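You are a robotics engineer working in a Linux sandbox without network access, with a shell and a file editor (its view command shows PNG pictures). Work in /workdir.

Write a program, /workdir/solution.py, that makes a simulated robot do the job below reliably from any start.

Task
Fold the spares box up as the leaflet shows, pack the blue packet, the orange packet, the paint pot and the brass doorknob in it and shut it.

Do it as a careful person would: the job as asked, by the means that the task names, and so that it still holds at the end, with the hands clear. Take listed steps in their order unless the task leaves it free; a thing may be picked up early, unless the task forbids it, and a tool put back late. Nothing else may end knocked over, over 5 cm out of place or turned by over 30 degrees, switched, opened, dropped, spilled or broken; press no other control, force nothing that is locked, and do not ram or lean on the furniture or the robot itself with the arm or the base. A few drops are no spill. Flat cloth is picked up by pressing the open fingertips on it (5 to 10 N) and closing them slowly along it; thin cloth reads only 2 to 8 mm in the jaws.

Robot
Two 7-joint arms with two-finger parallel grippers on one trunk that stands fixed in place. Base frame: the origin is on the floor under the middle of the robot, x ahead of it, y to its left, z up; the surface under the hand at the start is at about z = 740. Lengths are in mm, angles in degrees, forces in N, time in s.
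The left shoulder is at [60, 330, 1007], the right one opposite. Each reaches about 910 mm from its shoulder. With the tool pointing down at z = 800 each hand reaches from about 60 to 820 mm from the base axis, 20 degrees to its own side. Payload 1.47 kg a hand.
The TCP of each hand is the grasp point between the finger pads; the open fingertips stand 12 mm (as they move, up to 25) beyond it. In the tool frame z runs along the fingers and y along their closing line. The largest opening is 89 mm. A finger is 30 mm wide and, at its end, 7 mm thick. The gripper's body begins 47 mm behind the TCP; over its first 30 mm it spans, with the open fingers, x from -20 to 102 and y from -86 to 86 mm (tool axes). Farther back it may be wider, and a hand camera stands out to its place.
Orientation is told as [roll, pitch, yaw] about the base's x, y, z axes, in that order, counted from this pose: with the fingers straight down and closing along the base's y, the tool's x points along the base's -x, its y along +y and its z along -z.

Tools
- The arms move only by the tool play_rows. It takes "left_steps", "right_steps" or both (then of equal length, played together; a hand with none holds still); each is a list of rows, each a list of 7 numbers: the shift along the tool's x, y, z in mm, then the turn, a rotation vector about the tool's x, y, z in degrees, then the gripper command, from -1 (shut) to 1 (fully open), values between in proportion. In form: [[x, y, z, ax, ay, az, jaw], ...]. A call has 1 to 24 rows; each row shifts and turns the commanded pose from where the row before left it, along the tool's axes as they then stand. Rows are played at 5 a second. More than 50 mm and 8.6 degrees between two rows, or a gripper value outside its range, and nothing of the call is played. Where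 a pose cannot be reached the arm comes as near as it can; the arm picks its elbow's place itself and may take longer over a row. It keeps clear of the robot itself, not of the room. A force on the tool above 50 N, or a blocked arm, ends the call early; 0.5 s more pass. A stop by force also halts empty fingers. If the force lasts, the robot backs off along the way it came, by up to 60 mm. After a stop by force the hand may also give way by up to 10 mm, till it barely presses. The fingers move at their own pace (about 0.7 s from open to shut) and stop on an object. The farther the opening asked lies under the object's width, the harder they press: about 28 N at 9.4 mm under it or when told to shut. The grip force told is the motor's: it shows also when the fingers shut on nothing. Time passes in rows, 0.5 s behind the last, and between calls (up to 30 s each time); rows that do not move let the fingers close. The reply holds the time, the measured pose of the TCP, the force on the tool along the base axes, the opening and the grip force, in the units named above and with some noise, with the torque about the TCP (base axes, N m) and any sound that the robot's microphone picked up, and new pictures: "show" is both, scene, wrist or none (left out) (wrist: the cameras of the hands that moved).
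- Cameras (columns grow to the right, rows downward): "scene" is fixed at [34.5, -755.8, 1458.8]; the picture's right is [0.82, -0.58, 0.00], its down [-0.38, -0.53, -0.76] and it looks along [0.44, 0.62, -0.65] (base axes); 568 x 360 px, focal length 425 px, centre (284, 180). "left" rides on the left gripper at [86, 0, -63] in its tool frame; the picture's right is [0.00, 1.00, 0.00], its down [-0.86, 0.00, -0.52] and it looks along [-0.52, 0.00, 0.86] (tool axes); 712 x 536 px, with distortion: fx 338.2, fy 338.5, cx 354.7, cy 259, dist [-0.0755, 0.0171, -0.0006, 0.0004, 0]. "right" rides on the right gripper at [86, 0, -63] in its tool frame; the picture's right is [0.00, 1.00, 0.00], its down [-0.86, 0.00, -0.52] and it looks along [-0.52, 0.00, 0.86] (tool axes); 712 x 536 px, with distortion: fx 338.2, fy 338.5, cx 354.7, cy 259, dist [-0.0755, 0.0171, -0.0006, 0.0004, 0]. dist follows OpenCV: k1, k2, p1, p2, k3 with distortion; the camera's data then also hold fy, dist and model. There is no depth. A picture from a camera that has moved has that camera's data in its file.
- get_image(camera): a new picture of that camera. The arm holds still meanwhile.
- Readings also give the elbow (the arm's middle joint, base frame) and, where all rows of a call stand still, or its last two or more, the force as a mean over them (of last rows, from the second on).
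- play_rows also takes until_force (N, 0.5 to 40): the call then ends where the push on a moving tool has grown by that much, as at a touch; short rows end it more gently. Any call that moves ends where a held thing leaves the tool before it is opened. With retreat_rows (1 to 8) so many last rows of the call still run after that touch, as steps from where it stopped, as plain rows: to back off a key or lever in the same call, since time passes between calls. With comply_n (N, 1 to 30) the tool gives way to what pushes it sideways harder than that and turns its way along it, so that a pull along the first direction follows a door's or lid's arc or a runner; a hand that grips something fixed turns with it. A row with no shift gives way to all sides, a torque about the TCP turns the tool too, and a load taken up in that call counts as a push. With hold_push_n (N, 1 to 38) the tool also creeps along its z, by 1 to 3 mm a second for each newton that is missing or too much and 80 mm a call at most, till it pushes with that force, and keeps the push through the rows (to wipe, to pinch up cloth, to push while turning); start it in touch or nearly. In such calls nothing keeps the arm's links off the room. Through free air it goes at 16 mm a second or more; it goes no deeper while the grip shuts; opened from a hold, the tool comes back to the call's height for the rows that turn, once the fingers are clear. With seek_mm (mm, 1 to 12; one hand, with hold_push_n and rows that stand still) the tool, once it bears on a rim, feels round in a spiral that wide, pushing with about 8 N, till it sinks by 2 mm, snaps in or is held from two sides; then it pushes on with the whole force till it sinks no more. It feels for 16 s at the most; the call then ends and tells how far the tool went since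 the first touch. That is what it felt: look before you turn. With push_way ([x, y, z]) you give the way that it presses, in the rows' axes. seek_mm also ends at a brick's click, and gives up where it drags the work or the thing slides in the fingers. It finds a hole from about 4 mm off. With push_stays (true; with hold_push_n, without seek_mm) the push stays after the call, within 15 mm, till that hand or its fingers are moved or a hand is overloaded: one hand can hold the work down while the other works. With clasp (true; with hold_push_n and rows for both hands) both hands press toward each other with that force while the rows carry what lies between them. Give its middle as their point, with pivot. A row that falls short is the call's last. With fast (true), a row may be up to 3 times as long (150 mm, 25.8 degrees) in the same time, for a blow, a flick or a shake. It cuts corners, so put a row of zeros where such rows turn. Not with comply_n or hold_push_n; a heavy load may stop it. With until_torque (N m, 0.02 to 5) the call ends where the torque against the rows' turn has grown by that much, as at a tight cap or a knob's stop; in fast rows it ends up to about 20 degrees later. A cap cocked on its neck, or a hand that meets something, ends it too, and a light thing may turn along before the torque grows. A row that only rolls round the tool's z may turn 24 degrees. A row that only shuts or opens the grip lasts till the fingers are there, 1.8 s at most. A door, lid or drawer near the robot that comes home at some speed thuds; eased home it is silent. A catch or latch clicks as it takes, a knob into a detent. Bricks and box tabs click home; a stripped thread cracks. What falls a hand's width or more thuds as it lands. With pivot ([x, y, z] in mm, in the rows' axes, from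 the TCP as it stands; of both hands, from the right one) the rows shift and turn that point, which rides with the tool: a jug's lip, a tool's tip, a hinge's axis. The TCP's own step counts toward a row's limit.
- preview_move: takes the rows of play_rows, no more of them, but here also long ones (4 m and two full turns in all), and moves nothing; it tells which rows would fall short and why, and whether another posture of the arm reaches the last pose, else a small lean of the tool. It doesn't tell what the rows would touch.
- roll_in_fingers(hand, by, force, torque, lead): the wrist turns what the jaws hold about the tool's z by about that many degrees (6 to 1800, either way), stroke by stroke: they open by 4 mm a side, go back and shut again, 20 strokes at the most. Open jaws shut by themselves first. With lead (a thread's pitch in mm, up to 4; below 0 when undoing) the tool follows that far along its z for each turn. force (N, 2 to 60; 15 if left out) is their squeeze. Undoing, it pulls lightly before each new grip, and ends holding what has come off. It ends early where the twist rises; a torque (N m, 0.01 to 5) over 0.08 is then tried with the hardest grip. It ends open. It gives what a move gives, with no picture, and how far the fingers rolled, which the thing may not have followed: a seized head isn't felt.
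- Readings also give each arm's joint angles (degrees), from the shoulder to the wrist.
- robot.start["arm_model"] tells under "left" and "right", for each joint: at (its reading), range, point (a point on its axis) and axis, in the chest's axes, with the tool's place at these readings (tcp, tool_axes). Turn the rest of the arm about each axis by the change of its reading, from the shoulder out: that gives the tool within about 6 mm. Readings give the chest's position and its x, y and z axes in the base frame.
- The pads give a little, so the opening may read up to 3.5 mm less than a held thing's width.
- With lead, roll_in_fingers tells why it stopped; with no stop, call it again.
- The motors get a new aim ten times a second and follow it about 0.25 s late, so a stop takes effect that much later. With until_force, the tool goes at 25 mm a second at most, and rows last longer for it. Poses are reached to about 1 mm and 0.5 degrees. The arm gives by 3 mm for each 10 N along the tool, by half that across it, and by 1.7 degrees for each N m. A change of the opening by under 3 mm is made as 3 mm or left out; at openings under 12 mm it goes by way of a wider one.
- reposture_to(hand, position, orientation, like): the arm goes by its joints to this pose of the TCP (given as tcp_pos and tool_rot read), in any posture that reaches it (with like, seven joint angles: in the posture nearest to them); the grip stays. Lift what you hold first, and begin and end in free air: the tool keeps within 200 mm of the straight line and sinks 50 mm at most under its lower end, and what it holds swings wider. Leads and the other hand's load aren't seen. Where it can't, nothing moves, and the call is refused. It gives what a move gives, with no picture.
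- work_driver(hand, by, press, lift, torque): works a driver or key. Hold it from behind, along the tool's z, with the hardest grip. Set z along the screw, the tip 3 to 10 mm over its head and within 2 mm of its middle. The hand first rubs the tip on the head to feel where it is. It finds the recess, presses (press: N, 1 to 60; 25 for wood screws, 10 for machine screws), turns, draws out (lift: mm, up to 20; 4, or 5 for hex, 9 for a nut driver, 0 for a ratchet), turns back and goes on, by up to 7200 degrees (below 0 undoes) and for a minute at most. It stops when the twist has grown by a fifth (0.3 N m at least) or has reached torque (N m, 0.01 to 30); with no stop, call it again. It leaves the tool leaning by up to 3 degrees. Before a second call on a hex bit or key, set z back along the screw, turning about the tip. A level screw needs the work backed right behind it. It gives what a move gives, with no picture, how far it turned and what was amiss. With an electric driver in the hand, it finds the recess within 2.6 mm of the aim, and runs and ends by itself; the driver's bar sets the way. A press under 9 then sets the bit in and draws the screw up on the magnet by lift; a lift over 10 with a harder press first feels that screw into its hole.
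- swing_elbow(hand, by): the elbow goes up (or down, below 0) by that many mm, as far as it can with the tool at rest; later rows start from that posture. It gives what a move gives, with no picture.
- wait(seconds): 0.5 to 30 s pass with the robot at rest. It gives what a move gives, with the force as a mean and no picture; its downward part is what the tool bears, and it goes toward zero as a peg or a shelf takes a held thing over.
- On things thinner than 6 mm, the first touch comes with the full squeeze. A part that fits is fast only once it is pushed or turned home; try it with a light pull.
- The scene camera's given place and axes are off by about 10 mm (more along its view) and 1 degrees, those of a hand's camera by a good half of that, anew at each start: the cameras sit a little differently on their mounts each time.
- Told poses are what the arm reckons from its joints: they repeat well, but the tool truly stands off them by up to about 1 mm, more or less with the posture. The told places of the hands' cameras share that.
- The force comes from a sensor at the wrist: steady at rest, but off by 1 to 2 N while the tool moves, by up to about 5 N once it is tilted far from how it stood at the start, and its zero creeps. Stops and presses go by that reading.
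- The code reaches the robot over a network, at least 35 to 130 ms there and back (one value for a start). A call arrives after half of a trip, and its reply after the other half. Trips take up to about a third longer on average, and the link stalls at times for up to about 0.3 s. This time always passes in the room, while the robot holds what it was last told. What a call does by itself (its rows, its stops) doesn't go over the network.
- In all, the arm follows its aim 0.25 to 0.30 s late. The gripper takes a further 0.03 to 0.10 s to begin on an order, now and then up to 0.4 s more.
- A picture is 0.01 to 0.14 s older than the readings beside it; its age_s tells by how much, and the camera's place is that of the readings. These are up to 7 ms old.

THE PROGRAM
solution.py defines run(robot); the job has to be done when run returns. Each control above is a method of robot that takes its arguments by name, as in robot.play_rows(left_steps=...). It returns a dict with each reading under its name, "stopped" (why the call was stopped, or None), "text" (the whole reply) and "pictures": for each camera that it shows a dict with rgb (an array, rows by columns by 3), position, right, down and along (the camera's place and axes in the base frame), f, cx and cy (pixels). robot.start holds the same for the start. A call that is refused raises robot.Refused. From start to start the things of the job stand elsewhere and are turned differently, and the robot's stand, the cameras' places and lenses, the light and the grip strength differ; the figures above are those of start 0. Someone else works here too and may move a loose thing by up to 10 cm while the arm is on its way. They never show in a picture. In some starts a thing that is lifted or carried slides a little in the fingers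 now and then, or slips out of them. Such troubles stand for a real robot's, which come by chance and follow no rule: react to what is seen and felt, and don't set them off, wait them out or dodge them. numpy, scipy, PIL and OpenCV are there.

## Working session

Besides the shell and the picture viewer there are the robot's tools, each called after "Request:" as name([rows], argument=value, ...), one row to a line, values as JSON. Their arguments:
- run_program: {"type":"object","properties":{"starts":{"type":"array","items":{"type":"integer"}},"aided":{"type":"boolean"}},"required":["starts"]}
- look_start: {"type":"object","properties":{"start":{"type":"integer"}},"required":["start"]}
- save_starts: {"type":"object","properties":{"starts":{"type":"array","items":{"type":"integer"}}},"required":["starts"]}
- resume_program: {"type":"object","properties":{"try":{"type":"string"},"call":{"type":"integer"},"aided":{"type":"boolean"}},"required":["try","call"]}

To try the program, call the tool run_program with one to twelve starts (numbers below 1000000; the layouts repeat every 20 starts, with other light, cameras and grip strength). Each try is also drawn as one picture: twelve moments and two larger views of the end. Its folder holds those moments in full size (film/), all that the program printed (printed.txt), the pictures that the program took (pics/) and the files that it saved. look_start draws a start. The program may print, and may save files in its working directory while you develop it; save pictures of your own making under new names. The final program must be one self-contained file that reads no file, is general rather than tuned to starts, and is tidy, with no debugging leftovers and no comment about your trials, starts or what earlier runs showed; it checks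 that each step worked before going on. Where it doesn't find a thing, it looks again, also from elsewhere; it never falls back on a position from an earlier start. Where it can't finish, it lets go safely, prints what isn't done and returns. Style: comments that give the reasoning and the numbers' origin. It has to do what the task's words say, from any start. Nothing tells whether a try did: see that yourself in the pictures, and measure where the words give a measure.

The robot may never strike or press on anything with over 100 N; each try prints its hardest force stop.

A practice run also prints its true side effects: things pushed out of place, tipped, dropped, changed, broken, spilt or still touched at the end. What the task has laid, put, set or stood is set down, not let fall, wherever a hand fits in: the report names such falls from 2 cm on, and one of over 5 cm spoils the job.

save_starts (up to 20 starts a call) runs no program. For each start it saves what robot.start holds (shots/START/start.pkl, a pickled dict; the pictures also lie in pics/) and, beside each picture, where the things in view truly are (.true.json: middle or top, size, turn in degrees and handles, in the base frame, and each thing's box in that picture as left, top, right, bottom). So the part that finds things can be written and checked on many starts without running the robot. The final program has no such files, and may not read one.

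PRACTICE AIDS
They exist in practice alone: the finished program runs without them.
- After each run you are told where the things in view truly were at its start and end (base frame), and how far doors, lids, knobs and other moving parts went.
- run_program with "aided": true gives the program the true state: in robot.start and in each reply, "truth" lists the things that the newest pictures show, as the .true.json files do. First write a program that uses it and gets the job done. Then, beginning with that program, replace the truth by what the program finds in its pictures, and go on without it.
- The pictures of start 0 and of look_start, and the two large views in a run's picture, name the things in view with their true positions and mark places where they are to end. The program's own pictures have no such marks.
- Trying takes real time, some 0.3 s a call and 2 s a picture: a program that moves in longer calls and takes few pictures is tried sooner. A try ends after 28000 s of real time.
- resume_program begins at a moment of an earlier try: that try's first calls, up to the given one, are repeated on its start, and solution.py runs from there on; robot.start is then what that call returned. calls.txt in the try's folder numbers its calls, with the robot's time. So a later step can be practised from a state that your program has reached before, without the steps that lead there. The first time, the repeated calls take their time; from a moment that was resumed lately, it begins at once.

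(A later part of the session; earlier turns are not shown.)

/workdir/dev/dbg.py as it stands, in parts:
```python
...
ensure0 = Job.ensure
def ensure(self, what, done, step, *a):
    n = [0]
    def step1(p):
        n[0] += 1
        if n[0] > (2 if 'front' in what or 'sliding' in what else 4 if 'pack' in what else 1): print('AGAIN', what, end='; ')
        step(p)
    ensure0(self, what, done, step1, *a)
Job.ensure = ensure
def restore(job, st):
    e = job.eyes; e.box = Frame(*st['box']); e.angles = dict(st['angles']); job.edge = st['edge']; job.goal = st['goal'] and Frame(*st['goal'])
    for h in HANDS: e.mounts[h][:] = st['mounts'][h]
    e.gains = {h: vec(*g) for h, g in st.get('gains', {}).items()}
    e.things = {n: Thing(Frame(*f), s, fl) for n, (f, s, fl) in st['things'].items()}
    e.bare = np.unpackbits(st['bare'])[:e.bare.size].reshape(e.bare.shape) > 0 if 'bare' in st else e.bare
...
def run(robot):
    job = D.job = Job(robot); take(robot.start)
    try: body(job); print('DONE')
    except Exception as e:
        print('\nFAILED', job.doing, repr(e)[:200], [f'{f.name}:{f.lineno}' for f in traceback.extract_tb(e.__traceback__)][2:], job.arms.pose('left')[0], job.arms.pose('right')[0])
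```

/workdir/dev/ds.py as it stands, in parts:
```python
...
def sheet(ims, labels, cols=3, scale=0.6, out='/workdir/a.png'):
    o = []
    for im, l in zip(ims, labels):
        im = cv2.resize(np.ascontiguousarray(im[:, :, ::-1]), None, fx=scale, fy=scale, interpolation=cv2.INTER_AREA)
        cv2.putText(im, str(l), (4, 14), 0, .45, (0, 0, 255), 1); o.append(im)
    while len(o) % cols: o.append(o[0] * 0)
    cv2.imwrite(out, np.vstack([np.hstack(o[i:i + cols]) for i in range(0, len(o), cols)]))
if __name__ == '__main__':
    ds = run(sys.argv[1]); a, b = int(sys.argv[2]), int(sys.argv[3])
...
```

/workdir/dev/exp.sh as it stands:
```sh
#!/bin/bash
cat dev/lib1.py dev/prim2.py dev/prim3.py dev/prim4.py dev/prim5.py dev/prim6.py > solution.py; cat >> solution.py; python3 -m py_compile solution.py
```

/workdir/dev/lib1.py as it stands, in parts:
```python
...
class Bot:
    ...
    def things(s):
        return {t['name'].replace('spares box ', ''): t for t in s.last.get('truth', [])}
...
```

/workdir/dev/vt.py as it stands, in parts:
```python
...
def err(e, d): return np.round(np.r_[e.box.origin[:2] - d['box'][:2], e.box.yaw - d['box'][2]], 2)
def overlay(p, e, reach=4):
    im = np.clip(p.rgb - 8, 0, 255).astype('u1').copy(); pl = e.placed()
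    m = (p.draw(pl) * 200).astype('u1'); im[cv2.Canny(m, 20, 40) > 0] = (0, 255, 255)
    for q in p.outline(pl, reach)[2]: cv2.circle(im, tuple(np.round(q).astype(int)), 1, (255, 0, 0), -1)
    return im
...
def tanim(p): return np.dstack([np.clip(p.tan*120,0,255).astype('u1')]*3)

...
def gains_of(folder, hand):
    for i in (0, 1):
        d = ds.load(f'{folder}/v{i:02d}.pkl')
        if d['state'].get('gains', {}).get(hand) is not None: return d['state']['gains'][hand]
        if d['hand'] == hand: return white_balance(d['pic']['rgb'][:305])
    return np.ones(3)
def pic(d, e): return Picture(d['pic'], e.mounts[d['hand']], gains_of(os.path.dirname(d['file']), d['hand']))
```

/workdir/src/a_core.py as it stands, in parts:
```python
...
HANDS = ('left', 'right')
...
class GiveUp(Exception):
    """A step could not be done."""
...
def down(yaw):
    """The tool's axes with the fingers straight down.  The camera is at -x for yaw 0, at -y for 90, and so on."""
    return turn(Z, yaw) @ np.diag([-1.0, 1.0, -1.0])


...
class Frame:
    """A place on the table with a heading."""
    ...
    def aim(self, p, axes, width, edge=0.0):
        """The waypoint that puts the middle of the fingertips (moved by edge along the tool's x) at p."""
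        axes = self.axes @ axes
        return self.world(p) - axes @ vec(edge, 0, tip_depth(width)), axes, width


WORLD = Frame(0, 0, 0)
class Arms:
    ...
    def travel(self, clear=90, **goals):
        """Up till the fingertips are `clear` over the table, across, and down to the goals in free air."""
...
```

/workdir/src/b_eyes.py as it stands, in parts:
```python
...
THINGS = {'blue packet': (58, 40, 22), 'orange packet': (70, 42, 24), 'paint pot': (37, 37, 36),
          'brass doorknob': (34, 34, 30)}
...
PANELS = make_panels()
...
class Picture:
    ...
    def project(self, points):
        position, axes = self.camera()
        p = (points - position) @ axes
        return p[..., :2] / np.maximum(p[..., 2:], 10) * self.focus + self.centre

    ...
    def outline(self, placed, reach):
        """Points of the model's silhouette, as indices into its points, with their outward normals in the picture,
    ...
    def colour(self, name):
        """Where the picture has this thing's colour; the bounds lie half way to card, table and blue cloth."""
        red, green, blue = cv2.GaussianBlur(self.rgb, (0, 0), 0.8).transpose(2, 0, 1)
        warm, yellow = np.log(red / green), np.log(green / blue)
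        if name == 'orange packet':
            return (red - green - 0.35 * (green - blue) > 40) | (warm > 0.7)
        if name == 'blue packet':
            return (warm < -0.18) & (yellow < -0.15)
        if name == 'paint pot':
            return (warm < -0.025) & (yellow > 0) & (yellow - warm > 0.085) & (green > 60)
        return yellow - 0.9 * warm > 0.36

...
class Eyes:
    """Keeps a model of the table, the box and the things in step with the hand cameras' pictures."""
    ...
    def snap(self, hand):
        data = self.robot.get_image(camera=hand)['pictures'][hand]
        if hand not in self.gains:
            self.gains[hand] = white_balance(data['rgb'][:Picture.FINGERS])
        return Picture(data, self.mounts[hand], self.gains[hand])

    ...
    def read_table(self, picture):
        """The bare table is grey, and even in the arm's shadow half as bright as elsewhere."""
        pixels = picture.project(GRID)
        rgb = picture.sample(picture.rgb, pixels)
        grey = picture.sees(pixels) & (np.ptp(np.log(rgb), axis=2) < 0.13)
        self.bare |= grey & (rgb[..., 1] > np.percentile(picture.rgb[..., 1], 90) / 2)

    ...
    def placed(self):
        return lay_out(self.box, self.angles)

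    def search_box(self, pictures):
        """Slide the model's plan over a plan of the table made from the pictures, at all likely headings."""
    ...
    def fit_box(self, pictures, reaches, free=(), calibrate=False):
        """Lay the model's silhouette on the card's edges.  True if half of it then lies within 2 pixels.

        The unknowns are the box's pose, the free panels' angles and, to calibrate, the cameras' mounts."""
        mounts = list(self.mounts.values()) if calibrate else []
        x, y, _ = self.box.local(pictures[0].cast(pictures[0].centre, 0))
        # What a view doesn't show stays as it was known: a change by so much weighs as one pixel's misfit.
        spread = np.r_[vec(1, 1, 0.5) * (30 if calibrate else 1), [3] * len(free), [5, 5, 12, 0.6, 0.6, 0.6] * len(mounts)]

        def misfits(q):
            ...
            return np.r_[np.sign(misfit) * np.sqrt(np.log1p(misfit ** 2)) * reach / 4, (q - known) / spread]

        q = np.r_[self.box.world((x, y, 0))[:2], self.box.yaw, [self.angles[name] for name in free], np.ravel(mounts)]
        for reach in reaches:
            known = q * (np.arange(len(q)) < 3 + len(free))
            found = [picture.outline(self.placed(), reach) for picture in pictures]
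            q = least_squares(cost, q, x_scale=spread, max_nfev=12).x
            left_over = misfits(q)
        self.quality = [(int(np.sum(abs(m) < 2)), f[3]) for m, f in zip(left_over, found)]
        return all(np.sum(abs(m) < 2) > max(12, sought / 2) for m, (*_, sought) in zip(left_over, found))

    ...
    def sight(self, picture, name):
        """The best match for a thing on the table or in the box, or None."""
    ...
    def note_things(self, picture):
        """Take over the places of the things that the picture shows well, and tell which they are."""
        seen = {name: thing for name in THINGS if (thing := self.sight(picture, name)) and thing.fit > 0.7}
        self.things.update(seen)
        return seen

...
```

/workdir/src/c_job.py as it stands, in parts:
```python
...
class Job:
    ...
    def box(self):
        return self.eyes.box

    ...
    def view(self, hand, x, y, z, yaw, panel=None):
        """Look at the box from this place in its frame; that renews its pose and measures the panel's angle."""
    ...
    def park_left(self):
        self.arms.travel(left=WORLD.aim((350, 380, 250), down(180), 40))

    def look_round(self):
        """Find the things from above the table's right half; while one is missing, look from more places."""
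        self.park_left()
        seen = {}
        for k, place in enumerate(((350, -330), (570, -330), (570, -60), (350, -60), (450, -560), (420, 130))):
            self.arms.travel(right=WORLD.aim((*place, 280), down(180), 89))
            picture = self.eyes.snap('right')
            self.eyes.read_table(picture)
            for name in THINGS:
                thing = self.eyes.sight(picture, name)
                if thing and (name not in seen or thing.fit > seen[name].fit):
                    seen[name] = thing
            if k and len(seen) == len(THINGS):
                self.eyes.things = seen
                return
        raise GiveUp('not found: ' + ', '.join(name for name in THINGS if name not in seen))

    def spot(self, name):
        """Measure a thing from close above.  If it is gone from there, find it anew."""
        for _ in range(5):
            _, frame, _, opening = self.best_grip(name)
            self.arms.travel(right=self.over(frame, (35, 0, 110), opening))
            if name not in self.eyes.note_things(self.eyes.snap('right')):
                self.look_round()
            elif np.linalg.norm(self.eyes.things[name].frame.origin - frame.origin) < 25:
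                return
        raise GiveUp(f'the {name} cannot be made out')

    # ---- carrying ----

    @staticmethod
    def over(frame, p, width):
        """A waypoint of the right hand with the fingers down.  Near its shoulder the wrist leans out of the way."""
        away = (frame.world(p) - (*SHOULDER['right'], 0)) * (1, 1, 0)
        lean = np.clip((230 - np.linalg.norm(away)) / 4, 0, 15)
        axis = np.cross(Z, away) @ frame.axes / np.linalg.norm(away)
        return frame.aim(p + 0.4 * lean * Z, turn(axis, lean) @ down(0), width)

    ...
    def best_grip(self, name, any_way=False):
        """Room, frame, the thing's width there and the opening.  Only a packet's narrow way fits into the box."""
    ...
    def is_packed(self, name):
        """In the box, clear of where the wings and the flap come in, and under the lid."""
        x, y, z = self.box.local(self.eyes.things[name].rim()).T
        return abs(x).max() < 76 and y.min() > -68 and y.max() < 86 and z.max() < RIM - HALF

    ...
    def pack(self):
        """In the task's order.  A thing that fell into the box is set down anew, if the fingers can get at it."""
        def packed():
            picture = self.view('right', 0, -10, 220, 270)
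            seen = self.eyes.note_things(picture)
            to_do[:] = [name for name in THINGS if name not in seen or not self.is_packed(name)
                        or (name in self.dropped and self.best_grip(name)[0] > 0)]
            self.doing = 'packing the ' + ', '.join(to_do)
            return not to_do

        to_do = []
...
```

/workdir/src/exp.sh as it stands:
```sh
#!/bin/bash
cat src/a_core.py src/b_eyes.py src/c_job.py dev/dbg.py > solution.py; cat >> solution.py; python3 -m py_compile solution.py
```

Request:
run_program(starts=[1,7,9,12,4,14], aided=true)

```text
start 1: the program ran to its end; ended at 116 s after 70 calls; force stops 0; side effects: none; picture: runs/058_start1/film.png
truly, at the start (base frame, mm): spares box middle [384.0, -38.0, 741.0], turned 16.0 degrees; blue packet middle [607.0, -370.0, 751.0], turned 95.0 degrees; spares box inside top [384.0, -37.0, 743.0], turned 16.0 degrees; orange packet middle [577.0, -211.0, 752.0], turned 144.0 degrees; paint pot middle [505.0, -300.0, 758.0], turned 154.0 degrees; brass doorknob middle [416.0, -390.0, 755.0], turned 128.0 degrees; spares box right side middle [490.0, -7.0, 741.0], turned to 0.0 degrees (shut 90.0, open 0.0); spares box right front ear middle [523.0, -120.0, 741.0], turned to -0.0 degrees (shut 90.0, open 0.0); spares box right back ear middle [458.0, 103.0, 741.0], turned to 0.0 degrees (shut 90.0, open 0.0); spares box front wall middle [417.0, -149.0, 741.0], turned to -0.0 degrees (shut 90.0, open 0.0); spares box back wall middle [352.0, 73.0, 741.0], turned to -0.0 degrees (shut 90.0, open 0.0); spares box wall top middle [424.0, -176.0, 741.0], turned to -0.0 degrees (shut 90.0, open 0.0); spares box inner wall middle [432.0, -202.0, 741.0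], turned to 0.0 degrees (shut 90.0, open 0.0); spares box left side middle [278.0, -69.0, 741.0], turned to 0.0 degrees (shut 90.0, open 0.0); spares box left front ear middle [311.0, -182.0, 741.0], turned to -0.0 degrees (shut 90.0, open 0.0); spares box left back ear middle [246.0, 41.0, 741.0], turned to 0.0 degrees (shut 90.0, open 0.0)
truly, at the end (base frame, mm): spares box middle [389.0, -61.0, 742.0], turned 0.0 degrees; blue packet middle [607.0, -370.0, 751.0], turned 95.0 degrees; spares box inside top [389.0, -59.0, 743.0], turned 0.0 degrees; orange packet middle [563.0, -518.0, 752.0], turned 180.0 degrees; paint pot middle [516.0, -429.0, 758.0], turned 154.0 degrees; brass doorknob middle [416.0, -390.0, 755.0], turned 128.0 degrees; spares box wall top middle [389.0, -204.0, 742.0], turned to -0.0 degrees (shut 90.0, open 0.0); spares box inner wall middle [389.0, -231.0, 742.0], turned to -0.0 degrees (shut 90.0, open 0.0); spares box front wall middle [389.0, -176.0, 742.0], turned to 0.0 degrees (shut 90.0, open 0.0); spares box right front ear middle [500.0, -178.0, 742.0], turned to 0.0 degrees (shut 90.0, open 0.0); spares box left front ear middle [279.0, -178.0, 742.0], turned to 0.0 degrees (shut 90.0, open 0.0); spares box lid middle [389.0, 166.0, 741.0], turned to 0.0 degrees (shut 90.0, open 0.0); spares box lid flap middle [388.0, 272.0, 741.0], turned to -0.0 degrees (shut 90.0, open 0.0); spares box right lid wing middle [489.0, 169.0, 742.0], turned to 0.0 degrees (shut 90.0, open 0.0); spares box left lid wing middle [288.0, 169.0, 742.0], turned to 0.0 degrees (shut 90.0, open 0.0); spares box back wall middle [389.0, 55.0, 742.0], turned to -0.0 degrees (shut 90.0, open 0.0)
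truly, parts that move: spares box right side turns from 90 (shut) to 0 (open) degrees: 0 at the start, 0 to 0 on the way, -0 at the end; spares box right front ear turns from 90 (shut) to 0 (open) degrees: -0 at the start, -0 to -0 on the way, 0 at the end; spares box right back ear turns from 90 (shut) to 0 (open) degrees: 0 at the start, 0 to 0 on the way, 0 at the end; spares box front wall turns from 90 (shut) to 0 (open) degrees: -0 at the start, -0 to -0 on the way, 0 at the end; spares box back wall turns from 90 (shut) to 0 (open) degrees: -0 at the start, -0 to -0 on the way, -0 at the end; spares box wall top turns from 90 (shut) to 0 (open) degrees: -0 at the start, -0 to -0 on the way, -0 at the end; spares box inner wall turns from 90 (shut) to 0 (open) degrees: 0 at the start, 0 to 0 on the way, -0 at the end; spares box left side turns from 90 (shut) to 0 (open) degrees: 0 at the start, 0 to 0 on the way, -0 at the end
cal 0.85 q 0.65 [-0.2 -0.4] -0.0 n 12; edge 238.0 n 18; at [390. -60.] 0.1; 
FAILED sliding the blank into place TypeError("ensure() got an unexpected keyword argument 'needed'") ['work:1273', 'fold_side:1069'] [389.1 173.6 994.8] [ 390.5 -211.   955.6]

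start 7: the program ran to its end; ended at 167 s after 90 calls; force stops 0; side effects: none; picture: runs/058_start7/film.png
truly, at the start (base frame, mm): spares box middle [349.0, 213.0, 741.0], turned 10.0 degrees; blue packet middle [403.0, -170.0, 751.0], turned 3.0 degrees; spares box inside top [349.0, 215.0, 743.0], turned 10.0 degrees; orange packet middle [346.0, -52.0, 752.0], turned 12.0 degrees; paint pot middle [476.0, -149.0, 758.0], turned -80.0 degrees; brass doorknob middle [582.0, -33.0, 755.0], turned 61.0 degrees; spares box right side middle [458.0, 232.0, 741.0], turned to 0.0 degrees (shut 90.0, open 0.0); spares box right front ear middle [478.0, 117.0, 741.0], turned to -0.0 degrees (shut 90.0, open 0.0); spares box front wall middle [369.0, 99.0, 741.0], turned to -0.0 degrees (shut 90.0, open 0.0); spares box wall top middle [374.0, 72.0, 741.0], turned to -0.0 degrees (shut 90.0, open 0.0); spares box right back ear middle [438.0, 346.0, 741.0], turned to 0.0 degrees (shut 90.0, open 0.0); spares box back wall middle [329.0, 327.0, 741.0], turned to -0.0 degrees (shut 90.0, open 0.0); spares box inner wall middle [379.0, 46.0, 741.0], turned to 0.0 degrees (shut 90.0, open 0.0); spares box left side middle [240.0, 194.0, 741.0], turned to 0.0 degrees (shut 90.0, open 0.0); spares box left front ear middle [261.0, 78.0, 741.0], turned to -0.0 degrees (shut 90.0, open 0.0); spares box left back ear middle [220.0, 308.0, 741.0], turned to 0.0 degrees (shut 90.0, open 0.0)
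truly, at the end (base frame, mm): spares box middle [375.0, -67.0, 742.0], turned 0.0 degrees; blue packet middle [407.0, -377.0, 751.0], turned 0.0 degrees; spares box inside top [375.0, -65.0, 743.0], turned 0.0 degrees; orange packet middle [303.0, -378.0, 752.0], turned 0.0 degrees; paint pot middle [509.0, -376.0, 758.0], turned -79.0 degrees; brass doorknob middle [466.0, -468.0, 755.0], turned 60.0 degrees; spares box wall top middle [375.0, -210.0, 741.0], turned to 0.0 degrees (shut 90.0, open 0.0); spares box inner wall middle [375.0, -237.0, 742.0], turned to 0.0 degrees (shut 90.0, open 0.0); spares box front wall middle [375.0, -183.0, 742.0], turned to -0.0 degrees (shut 90.0, open 0.0); spares box left front ear middle [265.0, -184.0, 742.0], turned to 0.0 degrees (shut 90.0, open 0.0); spares box right front ear middle [486.0, -184.0, 742.0], turned to 0.0 degrees (shut 90.0, open 0.0); spares box lid middle [375.0, 159.0, 742.0], turned to 0.0 degrees (shut 90.0, open 0.0); spares box left lid wing middle [274.0, 162.0, 742.0], turned to 0.0 degrees (shut 90.0, open 0.0); spares box right lid wing middle [476.0, 162.0, 742.0], turned to 0.0 degrees (shut 90.0, open 0.0); spares box lid flap middle [375.0, 265.0, 742.0], turned to -0.0 degrees (shut 90.0, open 0.0); spares box back wall middle [375.0, 49.0, 742.0], turned to -0.0 degrees (shut 90.0, open 0.0)
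truly, parts that move: spares box right side turns from 90 (shut) to 0 (open) degrees: 0 at the start, 0 to 0 on the way, -0 at the end; spares box right front ear turns from 90 (shut) to 0 (open) degrees: -0 at the start, -0 to -0 on the way, 0 at the end; spares box front wall turns from 90 (shut) to 0 (open) degrees: -0 at the start, -0 to -0 on the way, -0 at the end; spares box wall top turns from 90 (shut) to 0 (open) degrees: -0 at the start, -0 to -0 on the way, 0 at the end; spares box right back ear turns from 90 (shut) to 0 (open) degrees: 0 at the start, 0 to 0 on the way, 0 at the end; spares box back wall turns from 90 (shut) to 0 (open) degrees: -0 at the start, -0 to -0 on the way, -0 at the end; spares box inner wall turns from 90 (shut) to 0 (open) degrees: 0 at the start, 0 to 0 on the way, 0 at the end; spares box left side turns from 90 (shut) to 0 (open) degrees: 0 at the start, 0 to 0 on the way, -0 at the end
cal 0.82 q 0.82 [-0.8 -0.5] -0.0 n 12; 19?bra (0.67, 2); edge 190.0 n 20; 22!! [21,-1]; HELP; at [374. -68.] 0.1; 
FAILED sliding the blank into place TypeError("ensure() got an unexpected keyword argument 'needed'") ['work:1273', 'fold_side:1069'] [373.9 162.4 996. ] [ 373.  -215.9  956. ]

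start 9: the program ran to its end; ended at 153 s after 91 calls; force stops 0; side effects: none; picture: runs/058_start9/film.png
truly, at the start (base frame, mm): spares box middle [382.0, 44.0, 741.0], turned 16.0 degrees; blue packet middle [366.0, -435.0, 751.0], turned 6.0 degrees; spares box inside top [382.0, 45.0, 743.0], turned 16.0 degrees; orange packet middle [473.0, -287.0, 752.0], turned -32.0 degrees; paint pot middle [401.0, -204.0, 758.0], turned -29.0 degrees; brass doorknob middle [350.0, -277.0, 755.0], turned -111.0 degrees; spares box right front ear middle [521.0, -39.0, 741.0], turned to -0.0 degrees (shut 90.0, open 0.0); spares box right side middle [489.0, 74.0, 741.0], turned to 0.0 degrees (shut 90.0, open 0.0); spares box front wall middle [414.0, -68.0, 741.0], turned to -0.0 degrees (shut 90.0, open 0.0); spares box wall top middle [422.0, -94.0, 741.0], turned to -0.0 degrees (shut 90.0, open 0.0); spares box inner wall middle [429.0, -120.0, 741.0], turned to 0.0 degrees (shut 90.0, open 0.0); spares box left front ear middle [309.0, -100.0, 741.0], turned to -0.0 degrees (shut 90.0, open 0.0); spares box right back ear middle [456.0, 185.0, 741.0], turned to 0.0 degrees (shut 90.0, open 0.0); spares box left side middle [276.0, 13.0, 741.0], turned to 0.0 degrees (shut 90.0, open 0.0); spares box back wall middle [350.0, 155.0, 741.0], turned to -0.0 degrees (shut 90.0, open 0.0); spares box leaflet middle [698.0, 191.0, 873.0], turned -92.0 degrees
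truly, at the end (base frame, mm): spares box middle [390.0, -57.0, 742.0], turned 0.0 degrees; blue packet middle [366.0, -435.0, 751.0], turned 6.0 degrees; spares box inside top [390.0, -56.0, 743.0], turned 0.0 degrees; orange packet middle [548.0, -368.0, 752.0], turned 0.0 degrees; paint pot middle [486.0, -458.0, 758.0], turned -30.0 degrees; brass doorknob middle [442.0, -368.0, 755.0], turned -111.0 degrees; spares box wall top middle [390.0, -201.0, 741.0], turned to 0.0 degrees (shut 90.0, open 0.0); spares box inner wall middle [390.0, -228.0, 742.0], turned to 0.0 degrees (shut 90.0, open 0.0); spares box front wall middle [390.0, -173.0, 742.0], turned to -0.0 degrees (shut 90.0, open 0.0); spares box right front ear middle [501.0, -175.0, 742.0], turned to 0.0 degrees (shut 90.0, open 0.0); spares box left front ear middle [280.0, -175.0, 742.0], turned to 0.0 degrees (shut 90.0, open 0.0); spares box lid middle [390.0, 169.0, 742.0], turned to 0.0 degrees (shut 90.0, open 0.0); spares box lid flap middle [389.0, 275.0, 742.0], turned to -0.0 degrees (shut 90.0, open 0.0); spares box left lid wing middle [289.0, 172.0, 742.0], turned to 0.0 degrees (shut 90.0, open 0.0); spares box right lid wing middle [490.0, 172.0, 742.0], turned to 0.0 degrees (shut 90.0, open 0.0); spares box back wall middle [390.0, 58.0, 742.0], turned to 0.0 degrees (shut 90.0, open 0.0)
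truly, parts that move: spares box right front ear turns from 90 (shut) to 0 (open) degrees: -0 at the start, -0 to -0 on the way, 0 at the end; spares box right side turns from 90 (shut) to 0 (open) degrees: 0 at the start, 0 to 0 on the way, 0 at the end; spares box front wall turns from 90 (shut) to 0 (open) degrees: -0 at the start, -0 to -0 on the way, -0 at the end; spares box wall top turns from 90 (shut) to 0 (open) degrees: -0 at the start, -0 to -0 on the way, 0 at the end; spares box inner wall turns from 90 (shut) to 0 (open) degrees: 0 at the start, 0 to 0 on the way, 0 at the end; spares box left front ear turns from 90 (shut) to 0 (open) degrees: -0 at the start, -0 to -0 on the way, 0 at the end; spares box right back ear turns from 90 (shut) to 0 (open) degrees: 0 at the start, 0 to 0 on the way, 0 at the end; spares box left side turns from 90 (shut) to 0 (open) degrees: 0 at the start, 0 to 0 on the way, -0 at the end
cal 0.84 q 0.80 [-0.  -0.5] 0.3 n 12; 12?pai None; 13?ora None; making room for the blank: the fingers came down on something
15?pai None; 16?ora None; AGAIN making room for the blank; 17?pai None; edge 238.0 n 22; at [390. -57.] 0.4; 
FAILED sliding the blank into place TypeError("ensure() got an unexpected keyword argument 'needed'") ['work:1273', 'fold_side:1069'] [388.9 175.2 996.3] [ 392.1 -208.5  956. ]

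start 12: the program ran to its end; ended at 156 s after 90 calls; force stops 0; side effects: none; picture: runs/058_start12/film.png
truly, at the start (base frame, mm): spares box middle [400.0, 136.0, 741.0], turned 23.0 degrees; blue packet middle [466.0, -208.0, 751.0], turned 70.0 degrees; spares box inside top [400.0, 138.0, 743.0], turned 23.0 degrees; orange packet middle [262.0, -276.0, 752.0], turned 84.0 degrees; paint pot middle [533.0, -169.0, 758.0], turned -161.0 degrees; brass doorknob middle [366.0, -118.0, 755.0], turned -68.0 degrees; spares box left side middle [298.0, 94.0, 741.0], turned to 0.0 degrees (shut 90.0, open 0.0); spares box front wall middle [445.0, 29.0, 741.0], turned to -0.0 degrees (shut 90.0, open 0.0); spares box left front ear middle [344.0, -15.0, 741.0], turned to -0.0 degrees (shut 90.0, open 0.0); spares box wall top middle [455.0, 4.0, 741.0], turned to -0.0 degrees (shut 90.0, open 0.0); spares box inner wall middle [466.0, -21.0, 741.0], turned to 0.0 degrees (shut 90.0, open 0.0); spares box right side middle [502.0, 179.0, 741.0], turned to 0.0 degrees (shut 90.0, open 0.0); spares box back wall middle [356.0, 243.0, 741.0], turned to -0.0 degrees (shut 90.0, open 0.0); spares box left back ear middle [254.0, 200.0, 741.0], turned to 0.0 degrees (shut 90.0, open 0.0); spares box right front ear middle [548.0, 71.0, 741.0], turned to -0.0 degrees (shut 90.0, open 0.0); spares box right back ear middle [458.0, 285.0, 741.0], turned to 0.0 degrees (shut 90.0, open 0.0)
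truly, at the end (base frame, mm): spares box middle [374.0, -65.0, 742.0], turned 0.0 degrees; blue packet middle [464.0, -377.0, 751.0], turned 0.0 degrees; spares box inside top [374.0, -63.0, 743.0], turned 0.0 degrees; orange packet middle [299.0, -378.0, 752.0], turned 0.0 degrees; paint pot middle [526.0, -466.0, 758.0], turned -161.0 degrees; brass doorknob middle [374.0, -452.0, 755.0], turned -68.0 degrees; spares box wall top middle [374.0, -208.0, 741.0], turned to 0.0 degrees (shut 90.0, open 0.0); spares box inner wall middle [374.0, -235.0, 742.0], turned to 0.0 degrees (shut 90.0, open 0.0); spares box front wall middle [374.0, -181.0, 742.0], turned to -0.0 degrees (shut 90.0, open 0.0); spares box right front ear middle [485.0, -183.0, 742.0], turned to 0.0 degrees (shut 90.0, open 0.0); spares box left front ear middle [264.0, -183.0, 742.0], turned to -0.0 degrees (shut 90.0, open 0.0); spares box lid middle [374.0, 161.0, 742.0], turned to 0.0 degrees (shut 90.0, open 0.0); spares box right lid wing middle [475.0, 164.0, 742.0], turned to 0.0 degrees (shut 90.0, open 0.0); spares box lid flap middle [374.0, 267.0, 742.0], turned to -0.0 degrees (shut 90.0, open 0.0); spares box left lid wing middle [273.0, 164.0, 742.0], turned to 0.0 degrees (shut 90.0, open 0.0); spares box back wall middle [374.0, 51.0, 742.0], turned to -0.0 degrees (shut 90.0, open 0.0)
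truly, parts that move: spares box left side turns from 90 (shut) to 0 (open) degrees: 0 at the start, 0 to 0 on the way, -0 at the end; spares box front wall turns from 90 (shut) to 0 (open) degrees: -0 at the start, -0 to -0 on the way, -0 at the end; spares box left front ear turns from 90 (shut) to 0 (open) degrees: -0 at the start, -0 to -0 on the way, -0 at the end; spares box wall top turns from 90 (shut) to 0 (open) degrees: -0 at the start, -0 to -0 on the way, 0 at the end; spares box inner wall turns from 90 (shut) to 0 (open) degrees: 0 at the start, 0 to 0 on the way, 0 at the end; spares box right side turns from 90 (shut) to 0 (open) degrees: 0 at the start, 0 to 0 on the way, -0 at the end; spares box back wall turns from 90 (shut) to 0 (open) degrees: -0 at the start, -0 to -0 on the way, -0 at the end; spares box left back ear turns from 90 (shut) to 0 (open) degrees: 0 at the start, 0 to 0 on the way, 0 at the end
cal 0.79 q 0.61 [ 1.2 -0.4] 0.2 n 12; edge 190.0 n 20; at [375. -64.] 0.2; 
FAILED sliding the blank into place TypeError("ensure() got an unexpected keyword argument 'needed'") ['work:1273', 'fold_side:1069'] [375.1 166.4 995.8] [ 377.  -215.9  955.4]

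start 4: the program ran to its end; ended at 131 s after 80 calls; force stops 0; side effects: none; picture: runs/058_start4/film.png
truly, at the start (base frame, mm): spares box middle [361.0, 74.0, 741.0], turned 3.0 degrees; blue packet middle [402.0, -390.0, 751.0], turned 38.0 degrees; spares box inside top [361.0, 76.0, 743.0], turned 3.0 degrees; orange packet middle [581.0, -309.0, 752.0], turned 142.0 degrees; paint pot middle [476.0, -292.0, 758.0], turned -107.0 degrees; brass doorknob middle [450.0, -218.0, 755.0], turned 112.0 degrees; spares box right front ear middle [477.0, -38.0, 741.0], turned to -0.0 degrees (shut 90.0, open 0.0); spares box right side middle [472.0, 79.0, 741.0], turned to 0.0 degrees (shut 90.0, open 0.0); spares box front wall middle [366.0, -42.0, 741.0], turned to -0.0 degrees (shut 90.0, open 0.0); spares box wall top middle [368.0, -69.0, 741.0], turned to -0.0 degrees (shut 90.0, open 0.0); spares box inner wall middle [369.0, -96.0, 741.0], turned to 0.0 degrees (shut 90.0, open 0.0); spares box right back ear middle [466.0, 194.0, 741.0], turned to 0.0 degrees (shut 90.0, open 0.0); spares box left front ear middle [256.0, -48.0, 741.0], turned to -0.0 degrees (shut 90.0, open 0.0); spares box back wall middle [356.0, 190.0, 741.0], turned to -0.0 degrees (shut 90.0, open 0.0); spares box left side middle [251.0, 69.0, 741.0], turned to 0.0 degrees (shut 90.0, open 0.0); spares box left back ear middle [246.0, 184.0, 741.0], turned to 0.0 degrees (shut 90.0, open 0.0)
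truly, at the end (base frame, mm): spares box middle [394.0, -55.0, 742.0], turned 0.0 degrees; blue packet middle [402.0, -390.0, 751.0], turned 38.0 degrees; spares box inside top [394.0, -54.0, 743.0], turned 0.0 degrees; orange packet middle [568.0, -381.0, 752.0], turned 180.0 degrees; paint pot middle [477.0, -456.0, 758.0], turned -107.0 degrees; brass doorknob middle [314.0, -440.0, 755.0], turned 112.0 degrees; spares box wall top middle [395.0, -199.0, 741.0], turned to 0.0 degrees (shut 90.0, open 0.0); spares box inner wall middle [395.0, -226.0, 742.0], turned to 0.0 degrees (shut 90.0, open 0.0); spares box front wall middle [395.0, -171.0, 742.0], turned to -0.0 degrees (shut 90.0, open 0.0); spares box right front ear middle [505.0, -173.0, 742.0], turned to 0.0 degrees (shut 90.0, open 0.0); spares box left front ear middle [284.0, -173.0, 742.0], turned to 0.0 degrees (shut 90.0, open 0.0); spares box lid middle [394.0, 171.0, 742.0], turned to 0.0 degrees (shut 90.0, open 0.0); spares box right lid wing middle [494.0, 174.0, 742.0], turned to 0.0 degrees (shut 90.0, open 0.0); spares box left lid wing middle [293.0, 174.0, 742.0], turned to 0.0 degrees (shut 90.0, open 0.0); spares box lid flap middle [393.0, 277.0, 742.0], turned to -0.0 degrees (shut 90.0, open 0.0); spares box back wall middle [394.0, 60.0, 742.0], turned to -0.0 degrees (shut 90.0, open 0.0)
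truly, parts that move: spares box right front ear turns from 90 (shut) to 0 (open) degrees: -0 at the start, -0 to -0 on the way, 0 at the end; spares box right side turns from 90 (shut) to 0 (open) degrees: 0 at the start, 0 to 0 on the way, -0 at the end; spares box front wall turns from 90 (shut) to 0 (open) degrees: -0 at the start, -0 to -0 on the way, -0 at the end; spares box wall top turns from 90 (shut) to 0 (open) degrees: -0 at the start, -0 to -0 on the way, 0 at the end; spares box inner wall turns from 90 (shut) to 0 (open) degrees: 0 at the start, 0 to 0 on the way, 0 at the end; spares box right back ear turns from 90 (shut) to 0 (open) degrees: 0 at the start, 0 to 0 on the way, 0 at the end; spares box left front ear turns from 90 (shut) to 0 (open) degrees: -0 at the start, -0 to -0 on the way, 0 at the end; spares box back wall turns from 90 (shut) to 0 (open) degrees: -0 at the start, -0 to -0 on the way, -0 at the end
cal 0.86 q 0.68 [-0.1 -0.6] -0.0 n 12; edge 242.0 n 19; at [395. -57.] -0.0; 
FAILED sliding the blank into place TypeError("ensure() got an unexpected keyword argument 'needed'") ['work:1273', 'fold_side:1069'] [394.  174.5 995. ] [ 394.5 -206.4  955.3]

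start 14: the program ran to its end; ended at 63 s after 56 calls; force stops 0; side effects: none; picture: runs/058_start14/film.png
truly, at the start (base frame, mm): spares box middle [389.0, 170.0, 741.0], turned -8.0 degrees; blue packet middle [266.0, -100.0, 751.0], turned 7.0 degrees; spares box inside top [389.0, 171.0, 743.0], turned -8.0 degrees; orange packet middle [421.0, -226.0, 752.0], turned -11.0 degrees; paint pot middle [277.0, -198.0, 758.0], turned 9.0 degrees; brass doorknob middle [397.0, -78.0, 755.0], turned -39.0 degrees; spares box right side middle [498.0, 155.0, 741.0], turned to 0.0 degrees (shut 90.0, open 0.0); spares box right front ear middle [483.0, 39.0, 741.0], turned to -0.0 degrees (shut 90.0, open 0.0); spares box front wall middle [373.0, 55.0, 741.0], turned to -0.0 degrees (shut 90.0, open 0.0); spares box wall top middle [370.0, 28.0, 741.0], turned to -0.0 degrees (shut 90.0, open 0.0); spares box right back ear middle [513.0, 269.0, 741.0], turned to 0.0 degrees (shut 90.0, open 0.0); spares box back wall middle [404.0, 284.0, 741.0], turned to -0.0 degrees (shut 90.0, open 0.0); spares box inner wall middle [366.0, 1.0, 741.0], turned to 0.0 degrees (shut 90.0, open 0.0); spares box left side middle [279.0, 184.0, 741.0], turned to 0.0 degrees (shut 90.0, open 0.0); spares box left front ear middle [264.0, 68.0, 741.0], turned to -0.0 degrees (shut 90.0, open 0.0); spares box left back ear middle [294.0, 299.0, 741.0], turned to 0.0 degrees (shut 90.0, open 0.0)
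truly, at the end (base frame, mm): spares box middle [389.0, 170.0, 741.0], turned -8.0 degrees; spares box inside top [389.0, 171.0, 743.0], turned -8.0 degrees; orange packet middle [421.0, -226.0, 752.0], turned -11.0 degrees; brass doorknob middle [397.0, -78.0, 755.0], turned -39.0 degrees; spares box lid middle [419.0, 394.0, 741.0], turned to 0.0 degrees (shut 90.0, open 0.0); spares box front wall middle [373.0, 55.0, 741.0], turned to -0.0 degrees (shut 90.0, open 0.0); spares box wall top middle [370.0, 28.0, 741.0], turned to -0.0 degrees (shut 90.0, open 0.0); spares box inner wall middle [366.0, 1.0, 741.0], turned to 0.0 degrees (shut 90.0, open 0.0); spares box right lid wing middle [519.0, 384.0, 741.0], turned to 0.0 degrees (shut 90.0, open 0.0); spares box left lid wing middle [319.0, 410.0, 741.0], turned to 0.0 degrees (shut 90.0, open 0.0); spares box lid flap middle [433.0, 499.0, 741.0], turned to 0.0 degrees (shut 90.0, open 0.0); spares box right front ear middle [483.0, 39.0, 741.0], turned to -0.0 degrees (shut 90.0, open 0.0); spares box back wall middle [404.0, 284.0, 741.0], turned to -0.0 degrees (shut 90.0, open 0.0); spares box left front ear middle [264.0, 68.0, 741.0], turned to -0.0 degrees (shut 90.0, open 0.0); spares box right back ear middle [513.0, 269.0, 741.0], turned to 0.0 degrees (shut 90.0, open 0.0); spares box right side middle [498.0, 155.0, 741.0], turned to 0.0 degrees (shut 90.0, open 0.0)
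truly, parts that move: spares box right side turns from 90 (shut) to 0 (open) degrees: 0 at the start, 0 to 0 on the way, 0 at the end; spares box right front ear turns from 90 (shut) to 0 (open) degrees: -0 at the start, -0 to -0 on the way, -0 at the end; spares box front wall turns from 90 (shut) to 0 (open) degrees: -0 at the start, -0 to -0 on the way, -0 at the end; spares box wall top turns from 90 (shut) to 0 (open) degrees: -0 at the start, -0 to -0 on the way, -0 at the end; spares box right back ear turns from 90 (shut) to 0 (open) degrees: 0 at the start, 0 to 0 on the way, 0 at the end; spares box back wall turns from 90 (shut) to 0 (open) degrees: -0 at the start, -0 to -0 on the way, -0 at the end; spares box inner wall turns from 90 (shut) to 0 (open) degrees: 0 at the start, 0 to 0 on the way, 0 at the end; spares box left side turns from 90 (shut) to 0 (open) degrees: 0 at the start, 0 to 0 on the way, 0 at the end

FAILED finding the blank GiveUp('the views of the blank do not agree') ['work:1269', 'cal:1355', 'calibrate:815'] [419.  396.6 951.5] [373.6  59.5 952.6]
```

```bash
cd /workdir && sed -i 's/def ensure(self, what, done, step, \*a):/def ensure(self, what, done, step, *a, **k):/; s/ensure0(self, what, done, step1, \*a)/ensure0(self, what, done, step1, *a, **k)/' dev/dbg.py && python3 - <<'EOF'
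exec(open('/workdir/dev/vt.py').read())
D=ds.run('058_start14')
e=Eyes(None); P=[pic(d,e) for d in D[:12]]
print(e.search_box(P[:2]), e.score, gains_of('/workdir/runs/058_start14','left'), gains_of('/workdir/runs/058_start14','right')); e.fit_box(P[:2],(16,8)); print(err(e,D[0]))
print(e.fit_box(P[2:],(24,12,6,4),calibrate=True), e.quality, err(e,D[0]))
w=np.argsort([a/b for a,b in e.quality])[:2]
ims=[];L=[]
for i in w: ims+=[overlay(P[2+i],e)[:330],tanim(P[2+i])[:330]]; L+=[i+2]*2
D=ds.run('058_start9')
for i in range(12,22):
    if i in (14,19): continue
    e,p=restore(D[i]); im=np.clip(p.rgb-8,0,255).astype('u1'); ims.append(im[:330]); L.append(i)
ds.sheet(ims,L,3,.65)
EOF
```

```text
True 0.8529472351074219 [0.97526144 1.00759318 1.01762816] [1.01362888 0.99501674 0.99142325]
[-6.86  5.32 -0.22]
False [(152, 155), (126, 126), (25, 66), (53, 98), (56, 62), (48, 54), (92, 92), (72, 75), (136, 148), (127, 127)] [-0.93 -0.44 -0.21]
```

View /workdir/a.png

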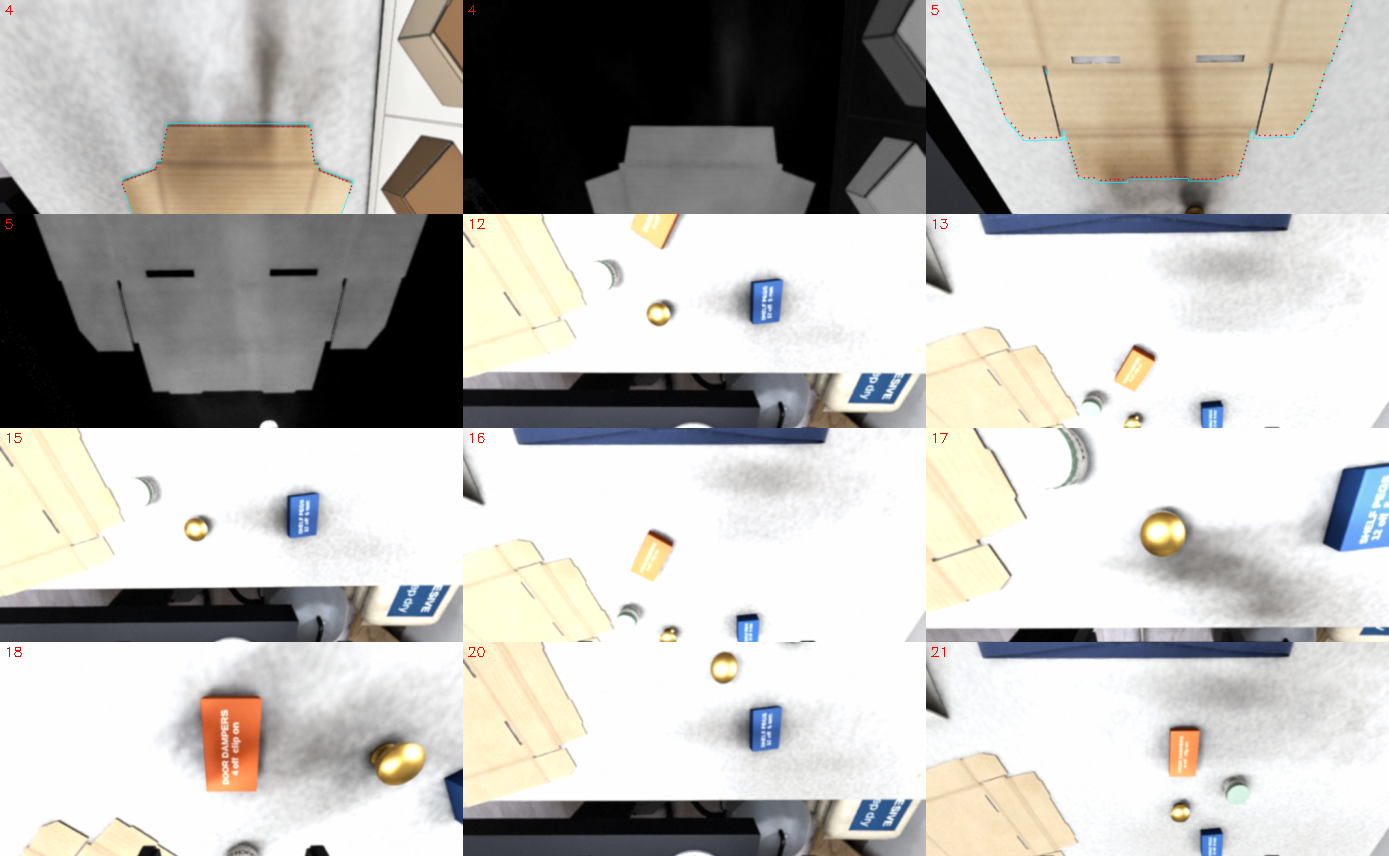

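```bash
cd /workdir && cat > /tmp/t.py <<'EOF'
exec(open('/workdir/dev/vt.py').read())
np.set_printoptions(suppress=True, linewidth=220, precision=2)
from multiprocessing import Pool
def job(r):
    D=ds.run(r)[:12]; e=Eyes(None); P=[pic(d,e) for d in D]
    e.search_box(P[:2]); e.fit_box(P[:2],(16,8)); e.fit_box(P[2:],(24,12,6,4),calibrate=True); P=P[2:]; H=[HANDS.index(d['hand']) for d in D[2:]]
    found=[p.outline(e.placed(),5) for p in P]; F=[p.focus.copy() for p in P]; out=[]
    q0=np.r_[e.box.origin[:2],e.box.yaw,e.mounts['left'],e.mounts['right'],0,0,0,0]
    for use in ((0,0),(1,0),(0,1),(1,1)):
        def mis(q):
            e.box=Frame(*q[:3]); e.mounts['left'][:]=q[3:9]; e.mounts['right'][:]=q[9:15]
            pts=np.vstack([PANELS[n].points@a.T+o for n,(a,o) in e.placed().items()]); o=[]
            for p,f,h,(i,n,at,_) in zip(P,F,H,found):
                p.focus=f*(1+use[0]*q[15+h]/100); o.append(((p.project(pts[i])-at)*n).sum(1)-use[1]*q[17+h])
            return np.concatenate(o)
        sp=np.r_[[5,5,12,.6,.6,.6]*2,2,2,2,2]
        q=least_squares(lambda q:np.r_[np.sign(m:=mis(q))*np.sqrt(np.log1p(m**2)),q[3:]/sp],q0,x_scale=np.r_[1,1,.3,sp]).x; m=mis(q)
        out.append(f"{np.median(abs(m)):.2f} {err(e,D[0])} z{q[[5,11]].round(0)}"+(f" f{q[15:17]}" if use[0] else '')+(f" b{q[17:]}" if use[1] else ''))
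    return r[4:]+'\n   '+'\n   '.join(out)
if __name__=='__main__':
    with Pool(6) as p: print('\n'.join(p.map(job,['058_start14','058_start12','058_start4','058_start1','058_start9','052_start0'])))
EOF
nproc; python3 /tmp/t.py
```

```text
2
start14
   0.51 [-0.93 -0.46 -0.21] z[-13. -10.]
   0.46 [-0.89 -0.1  -0.21] z[-10.  -9.] f[-1.45 -0.18]
   0.40 [-0.99 -0.15 -0.21] z[-11.  -6.] b[1.64 1.65]
   0.38 [-1.04 -0.2  -0.22] z[-13.  -9.] f[1.22 1.38] b[1.97 2.04]
start12
   0.42 [ 1.37 -0.45  0.26] z[-9. -3.]
   0.39 [ 1.36 -0.47  0.26] z[-9. -2.] f[ 0.06 -0.46]
   0.33 [ 1.41 -0.68  0.28] z[-7. -2.] b[0.9  1.02]
   0.30 [ 1.42 -0.62  0.27] z[-10.  -3.] f[1.28 0.63] b[1.16 1.15]
start4
   0.48 [ 0.15 -0.76  0.03] z[-11.  -7.]
   0.48 [ 0.16 -0.76  0.03] z[-11.  -6.] f[ 0.05 -0.46]
   0.43 [ 0.13 -0.42  0.02] z[-12. -10.] b[-0.06 -1.5 ]
   0.33 [-0.12 -0.12 -0.03] z[-13.  -6.] f[ 0.62 -1.88] b[ 0.34 -2.18]
start1
   0.43 [-0.11 -0.39  0.02] z[-0. -1.]
   0.41 [-0.13 -0.33  0.01] z[ 1. -0.] f[-0.45 -0.05]
   0.39 [-0.14 -0.47  0.03] z[2. 1.] b[1.05 1.02]
   0.35 [-0.09 -0.47  0.02] z[-0. -0.] f[0.99 0.83] b[1.3  1.22]
start9
   0.40 [ 0.1  -0.47  0.38] z[-6.  4.]
   0.38 [ 0.1  -0.47  0.38] z[-6.  5.] f[-0.07 -0.42]
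   0.39 [ 0.18 -0.61  0.38] z[-6.  5.] b[0.18 0.59]
   0.39 [ 0.18 -0.61  0.38] z[-6.  5.] f[0.15 0.07] b[0.22 0.6 ]
start0
   0.43 [ 0.49 -0.39  0.27] z[ 1. -5.]
   0.44 [ 0.5  -0.41  0.27] z[ 2. -5.] f[-0.53 -0.01]
   0.39 [ 0.43 -0.33  0.27] z[ 0. -6.] b[-0.19 -0.51]
   0.41 [ 0.45 -0.35  0.27] z[ 2. -5.] f[-0.58 -0.37] b[-0.25 -0.56]
```

```bash
cd /workdir && python3 - <<'EOF'
p='src/b_eyes.py'; s=open(p).read()
s=s.replace("True if half of it then lies within 2 pixels.","True if half of it then lies within 3 pixels.")
s=s.replace("np.sum(abs(m) < 2)","np.sum(abs(m) < 3)")
s=s.replace("""            return (red - green - 0.35 * (green - blue) > 40) | (warm > 0.7)
""","""            burnt = (red > 258) & (green < 215) & (yellow > 0.45)
            return (red - green - 0.35 * (green - blue) > 40) | (warm > 0.7) | burnt
""")
open(p,'w').write(s)
p='src/c_job.py'; s=open(p).read()
old=s[s.index("    def look_round(self):"):s.index("    # ---- carrying ----")]
new='''    def look_round(self):
        """Find the things from above the table's right half; while one is missing, look from more places.

        The camera looks along the table first: with the dark floor in view it burns the pale things out."""
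        self.park_left()
        seen = {}
        for k, (*place, yaw) in enumerate(((460, -60, 280, 270), (460, -300, 280, 270), (460, -500, 280, 270),
                                           (400, -330, 280, 90), (570, -330, 200, 180), (570, -100, 200, 180),
                                           (350, -330, 200, 180), (350, -100, 200, 180), (420, 130, 280, 180))):
            self.arms.travel(right=WORLD.aim(place, down(yaw), 89))
            picture = self.eyes.snap('right')
            self.eyes.read_table(picture)
            for name in THINGS:
                thing = self.eyes.sight(picture, name)
                if thing and (name not in seen or thing.fit > seen[name].fit):
                    seen[name] = thing
            if k >= 2 and len(seen) == len(THINGS):
                self.eyes.things = seen
                return
        raise GiveUp('not found: ' + ', '.join(name for name in THINGS if name not in seen))

    def spot(self, name):
        """Measure a thing from close above.  If it isn't seen there, find it anew."""
        for _ in range(5):
            _, frame, _, opening = self.best_grip(name)
            self.arms.travel(right=self.over(frame, (35, 0, 110), opening))
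            if name not in self.eyes.note_things(self.eyes.snap('right')):
                self.look_round()
            if np.linalg.norm(self.eyes.things[name].frame.origin - frame.origin) < 20:
                return
        raise GiveUp(f'the {name} cannot be made out')

'''
s=s.replace(old,new)
old=s[s.index("        def packed():"):s.index("            self.doing = 'packing the '")]
new='''        def packed():
            seen = self.eyes.note_things(self.view('right', 0, -10, 220, 270))
            for name in THINGS:
                if name not in seen and self.is_packed(name):
                    self.spot(name)
            to_do[:] = [name for name in THINGS
                        if not self.is_packed(name) or (name in self.dropped and self.best_grip(name)[0] > 0)]
'''
s=s.replace(old,new)
open(p,'w').write(s)
EOF
echo "D.help = True" | src/exp.sh
```

```text
(no output)
```

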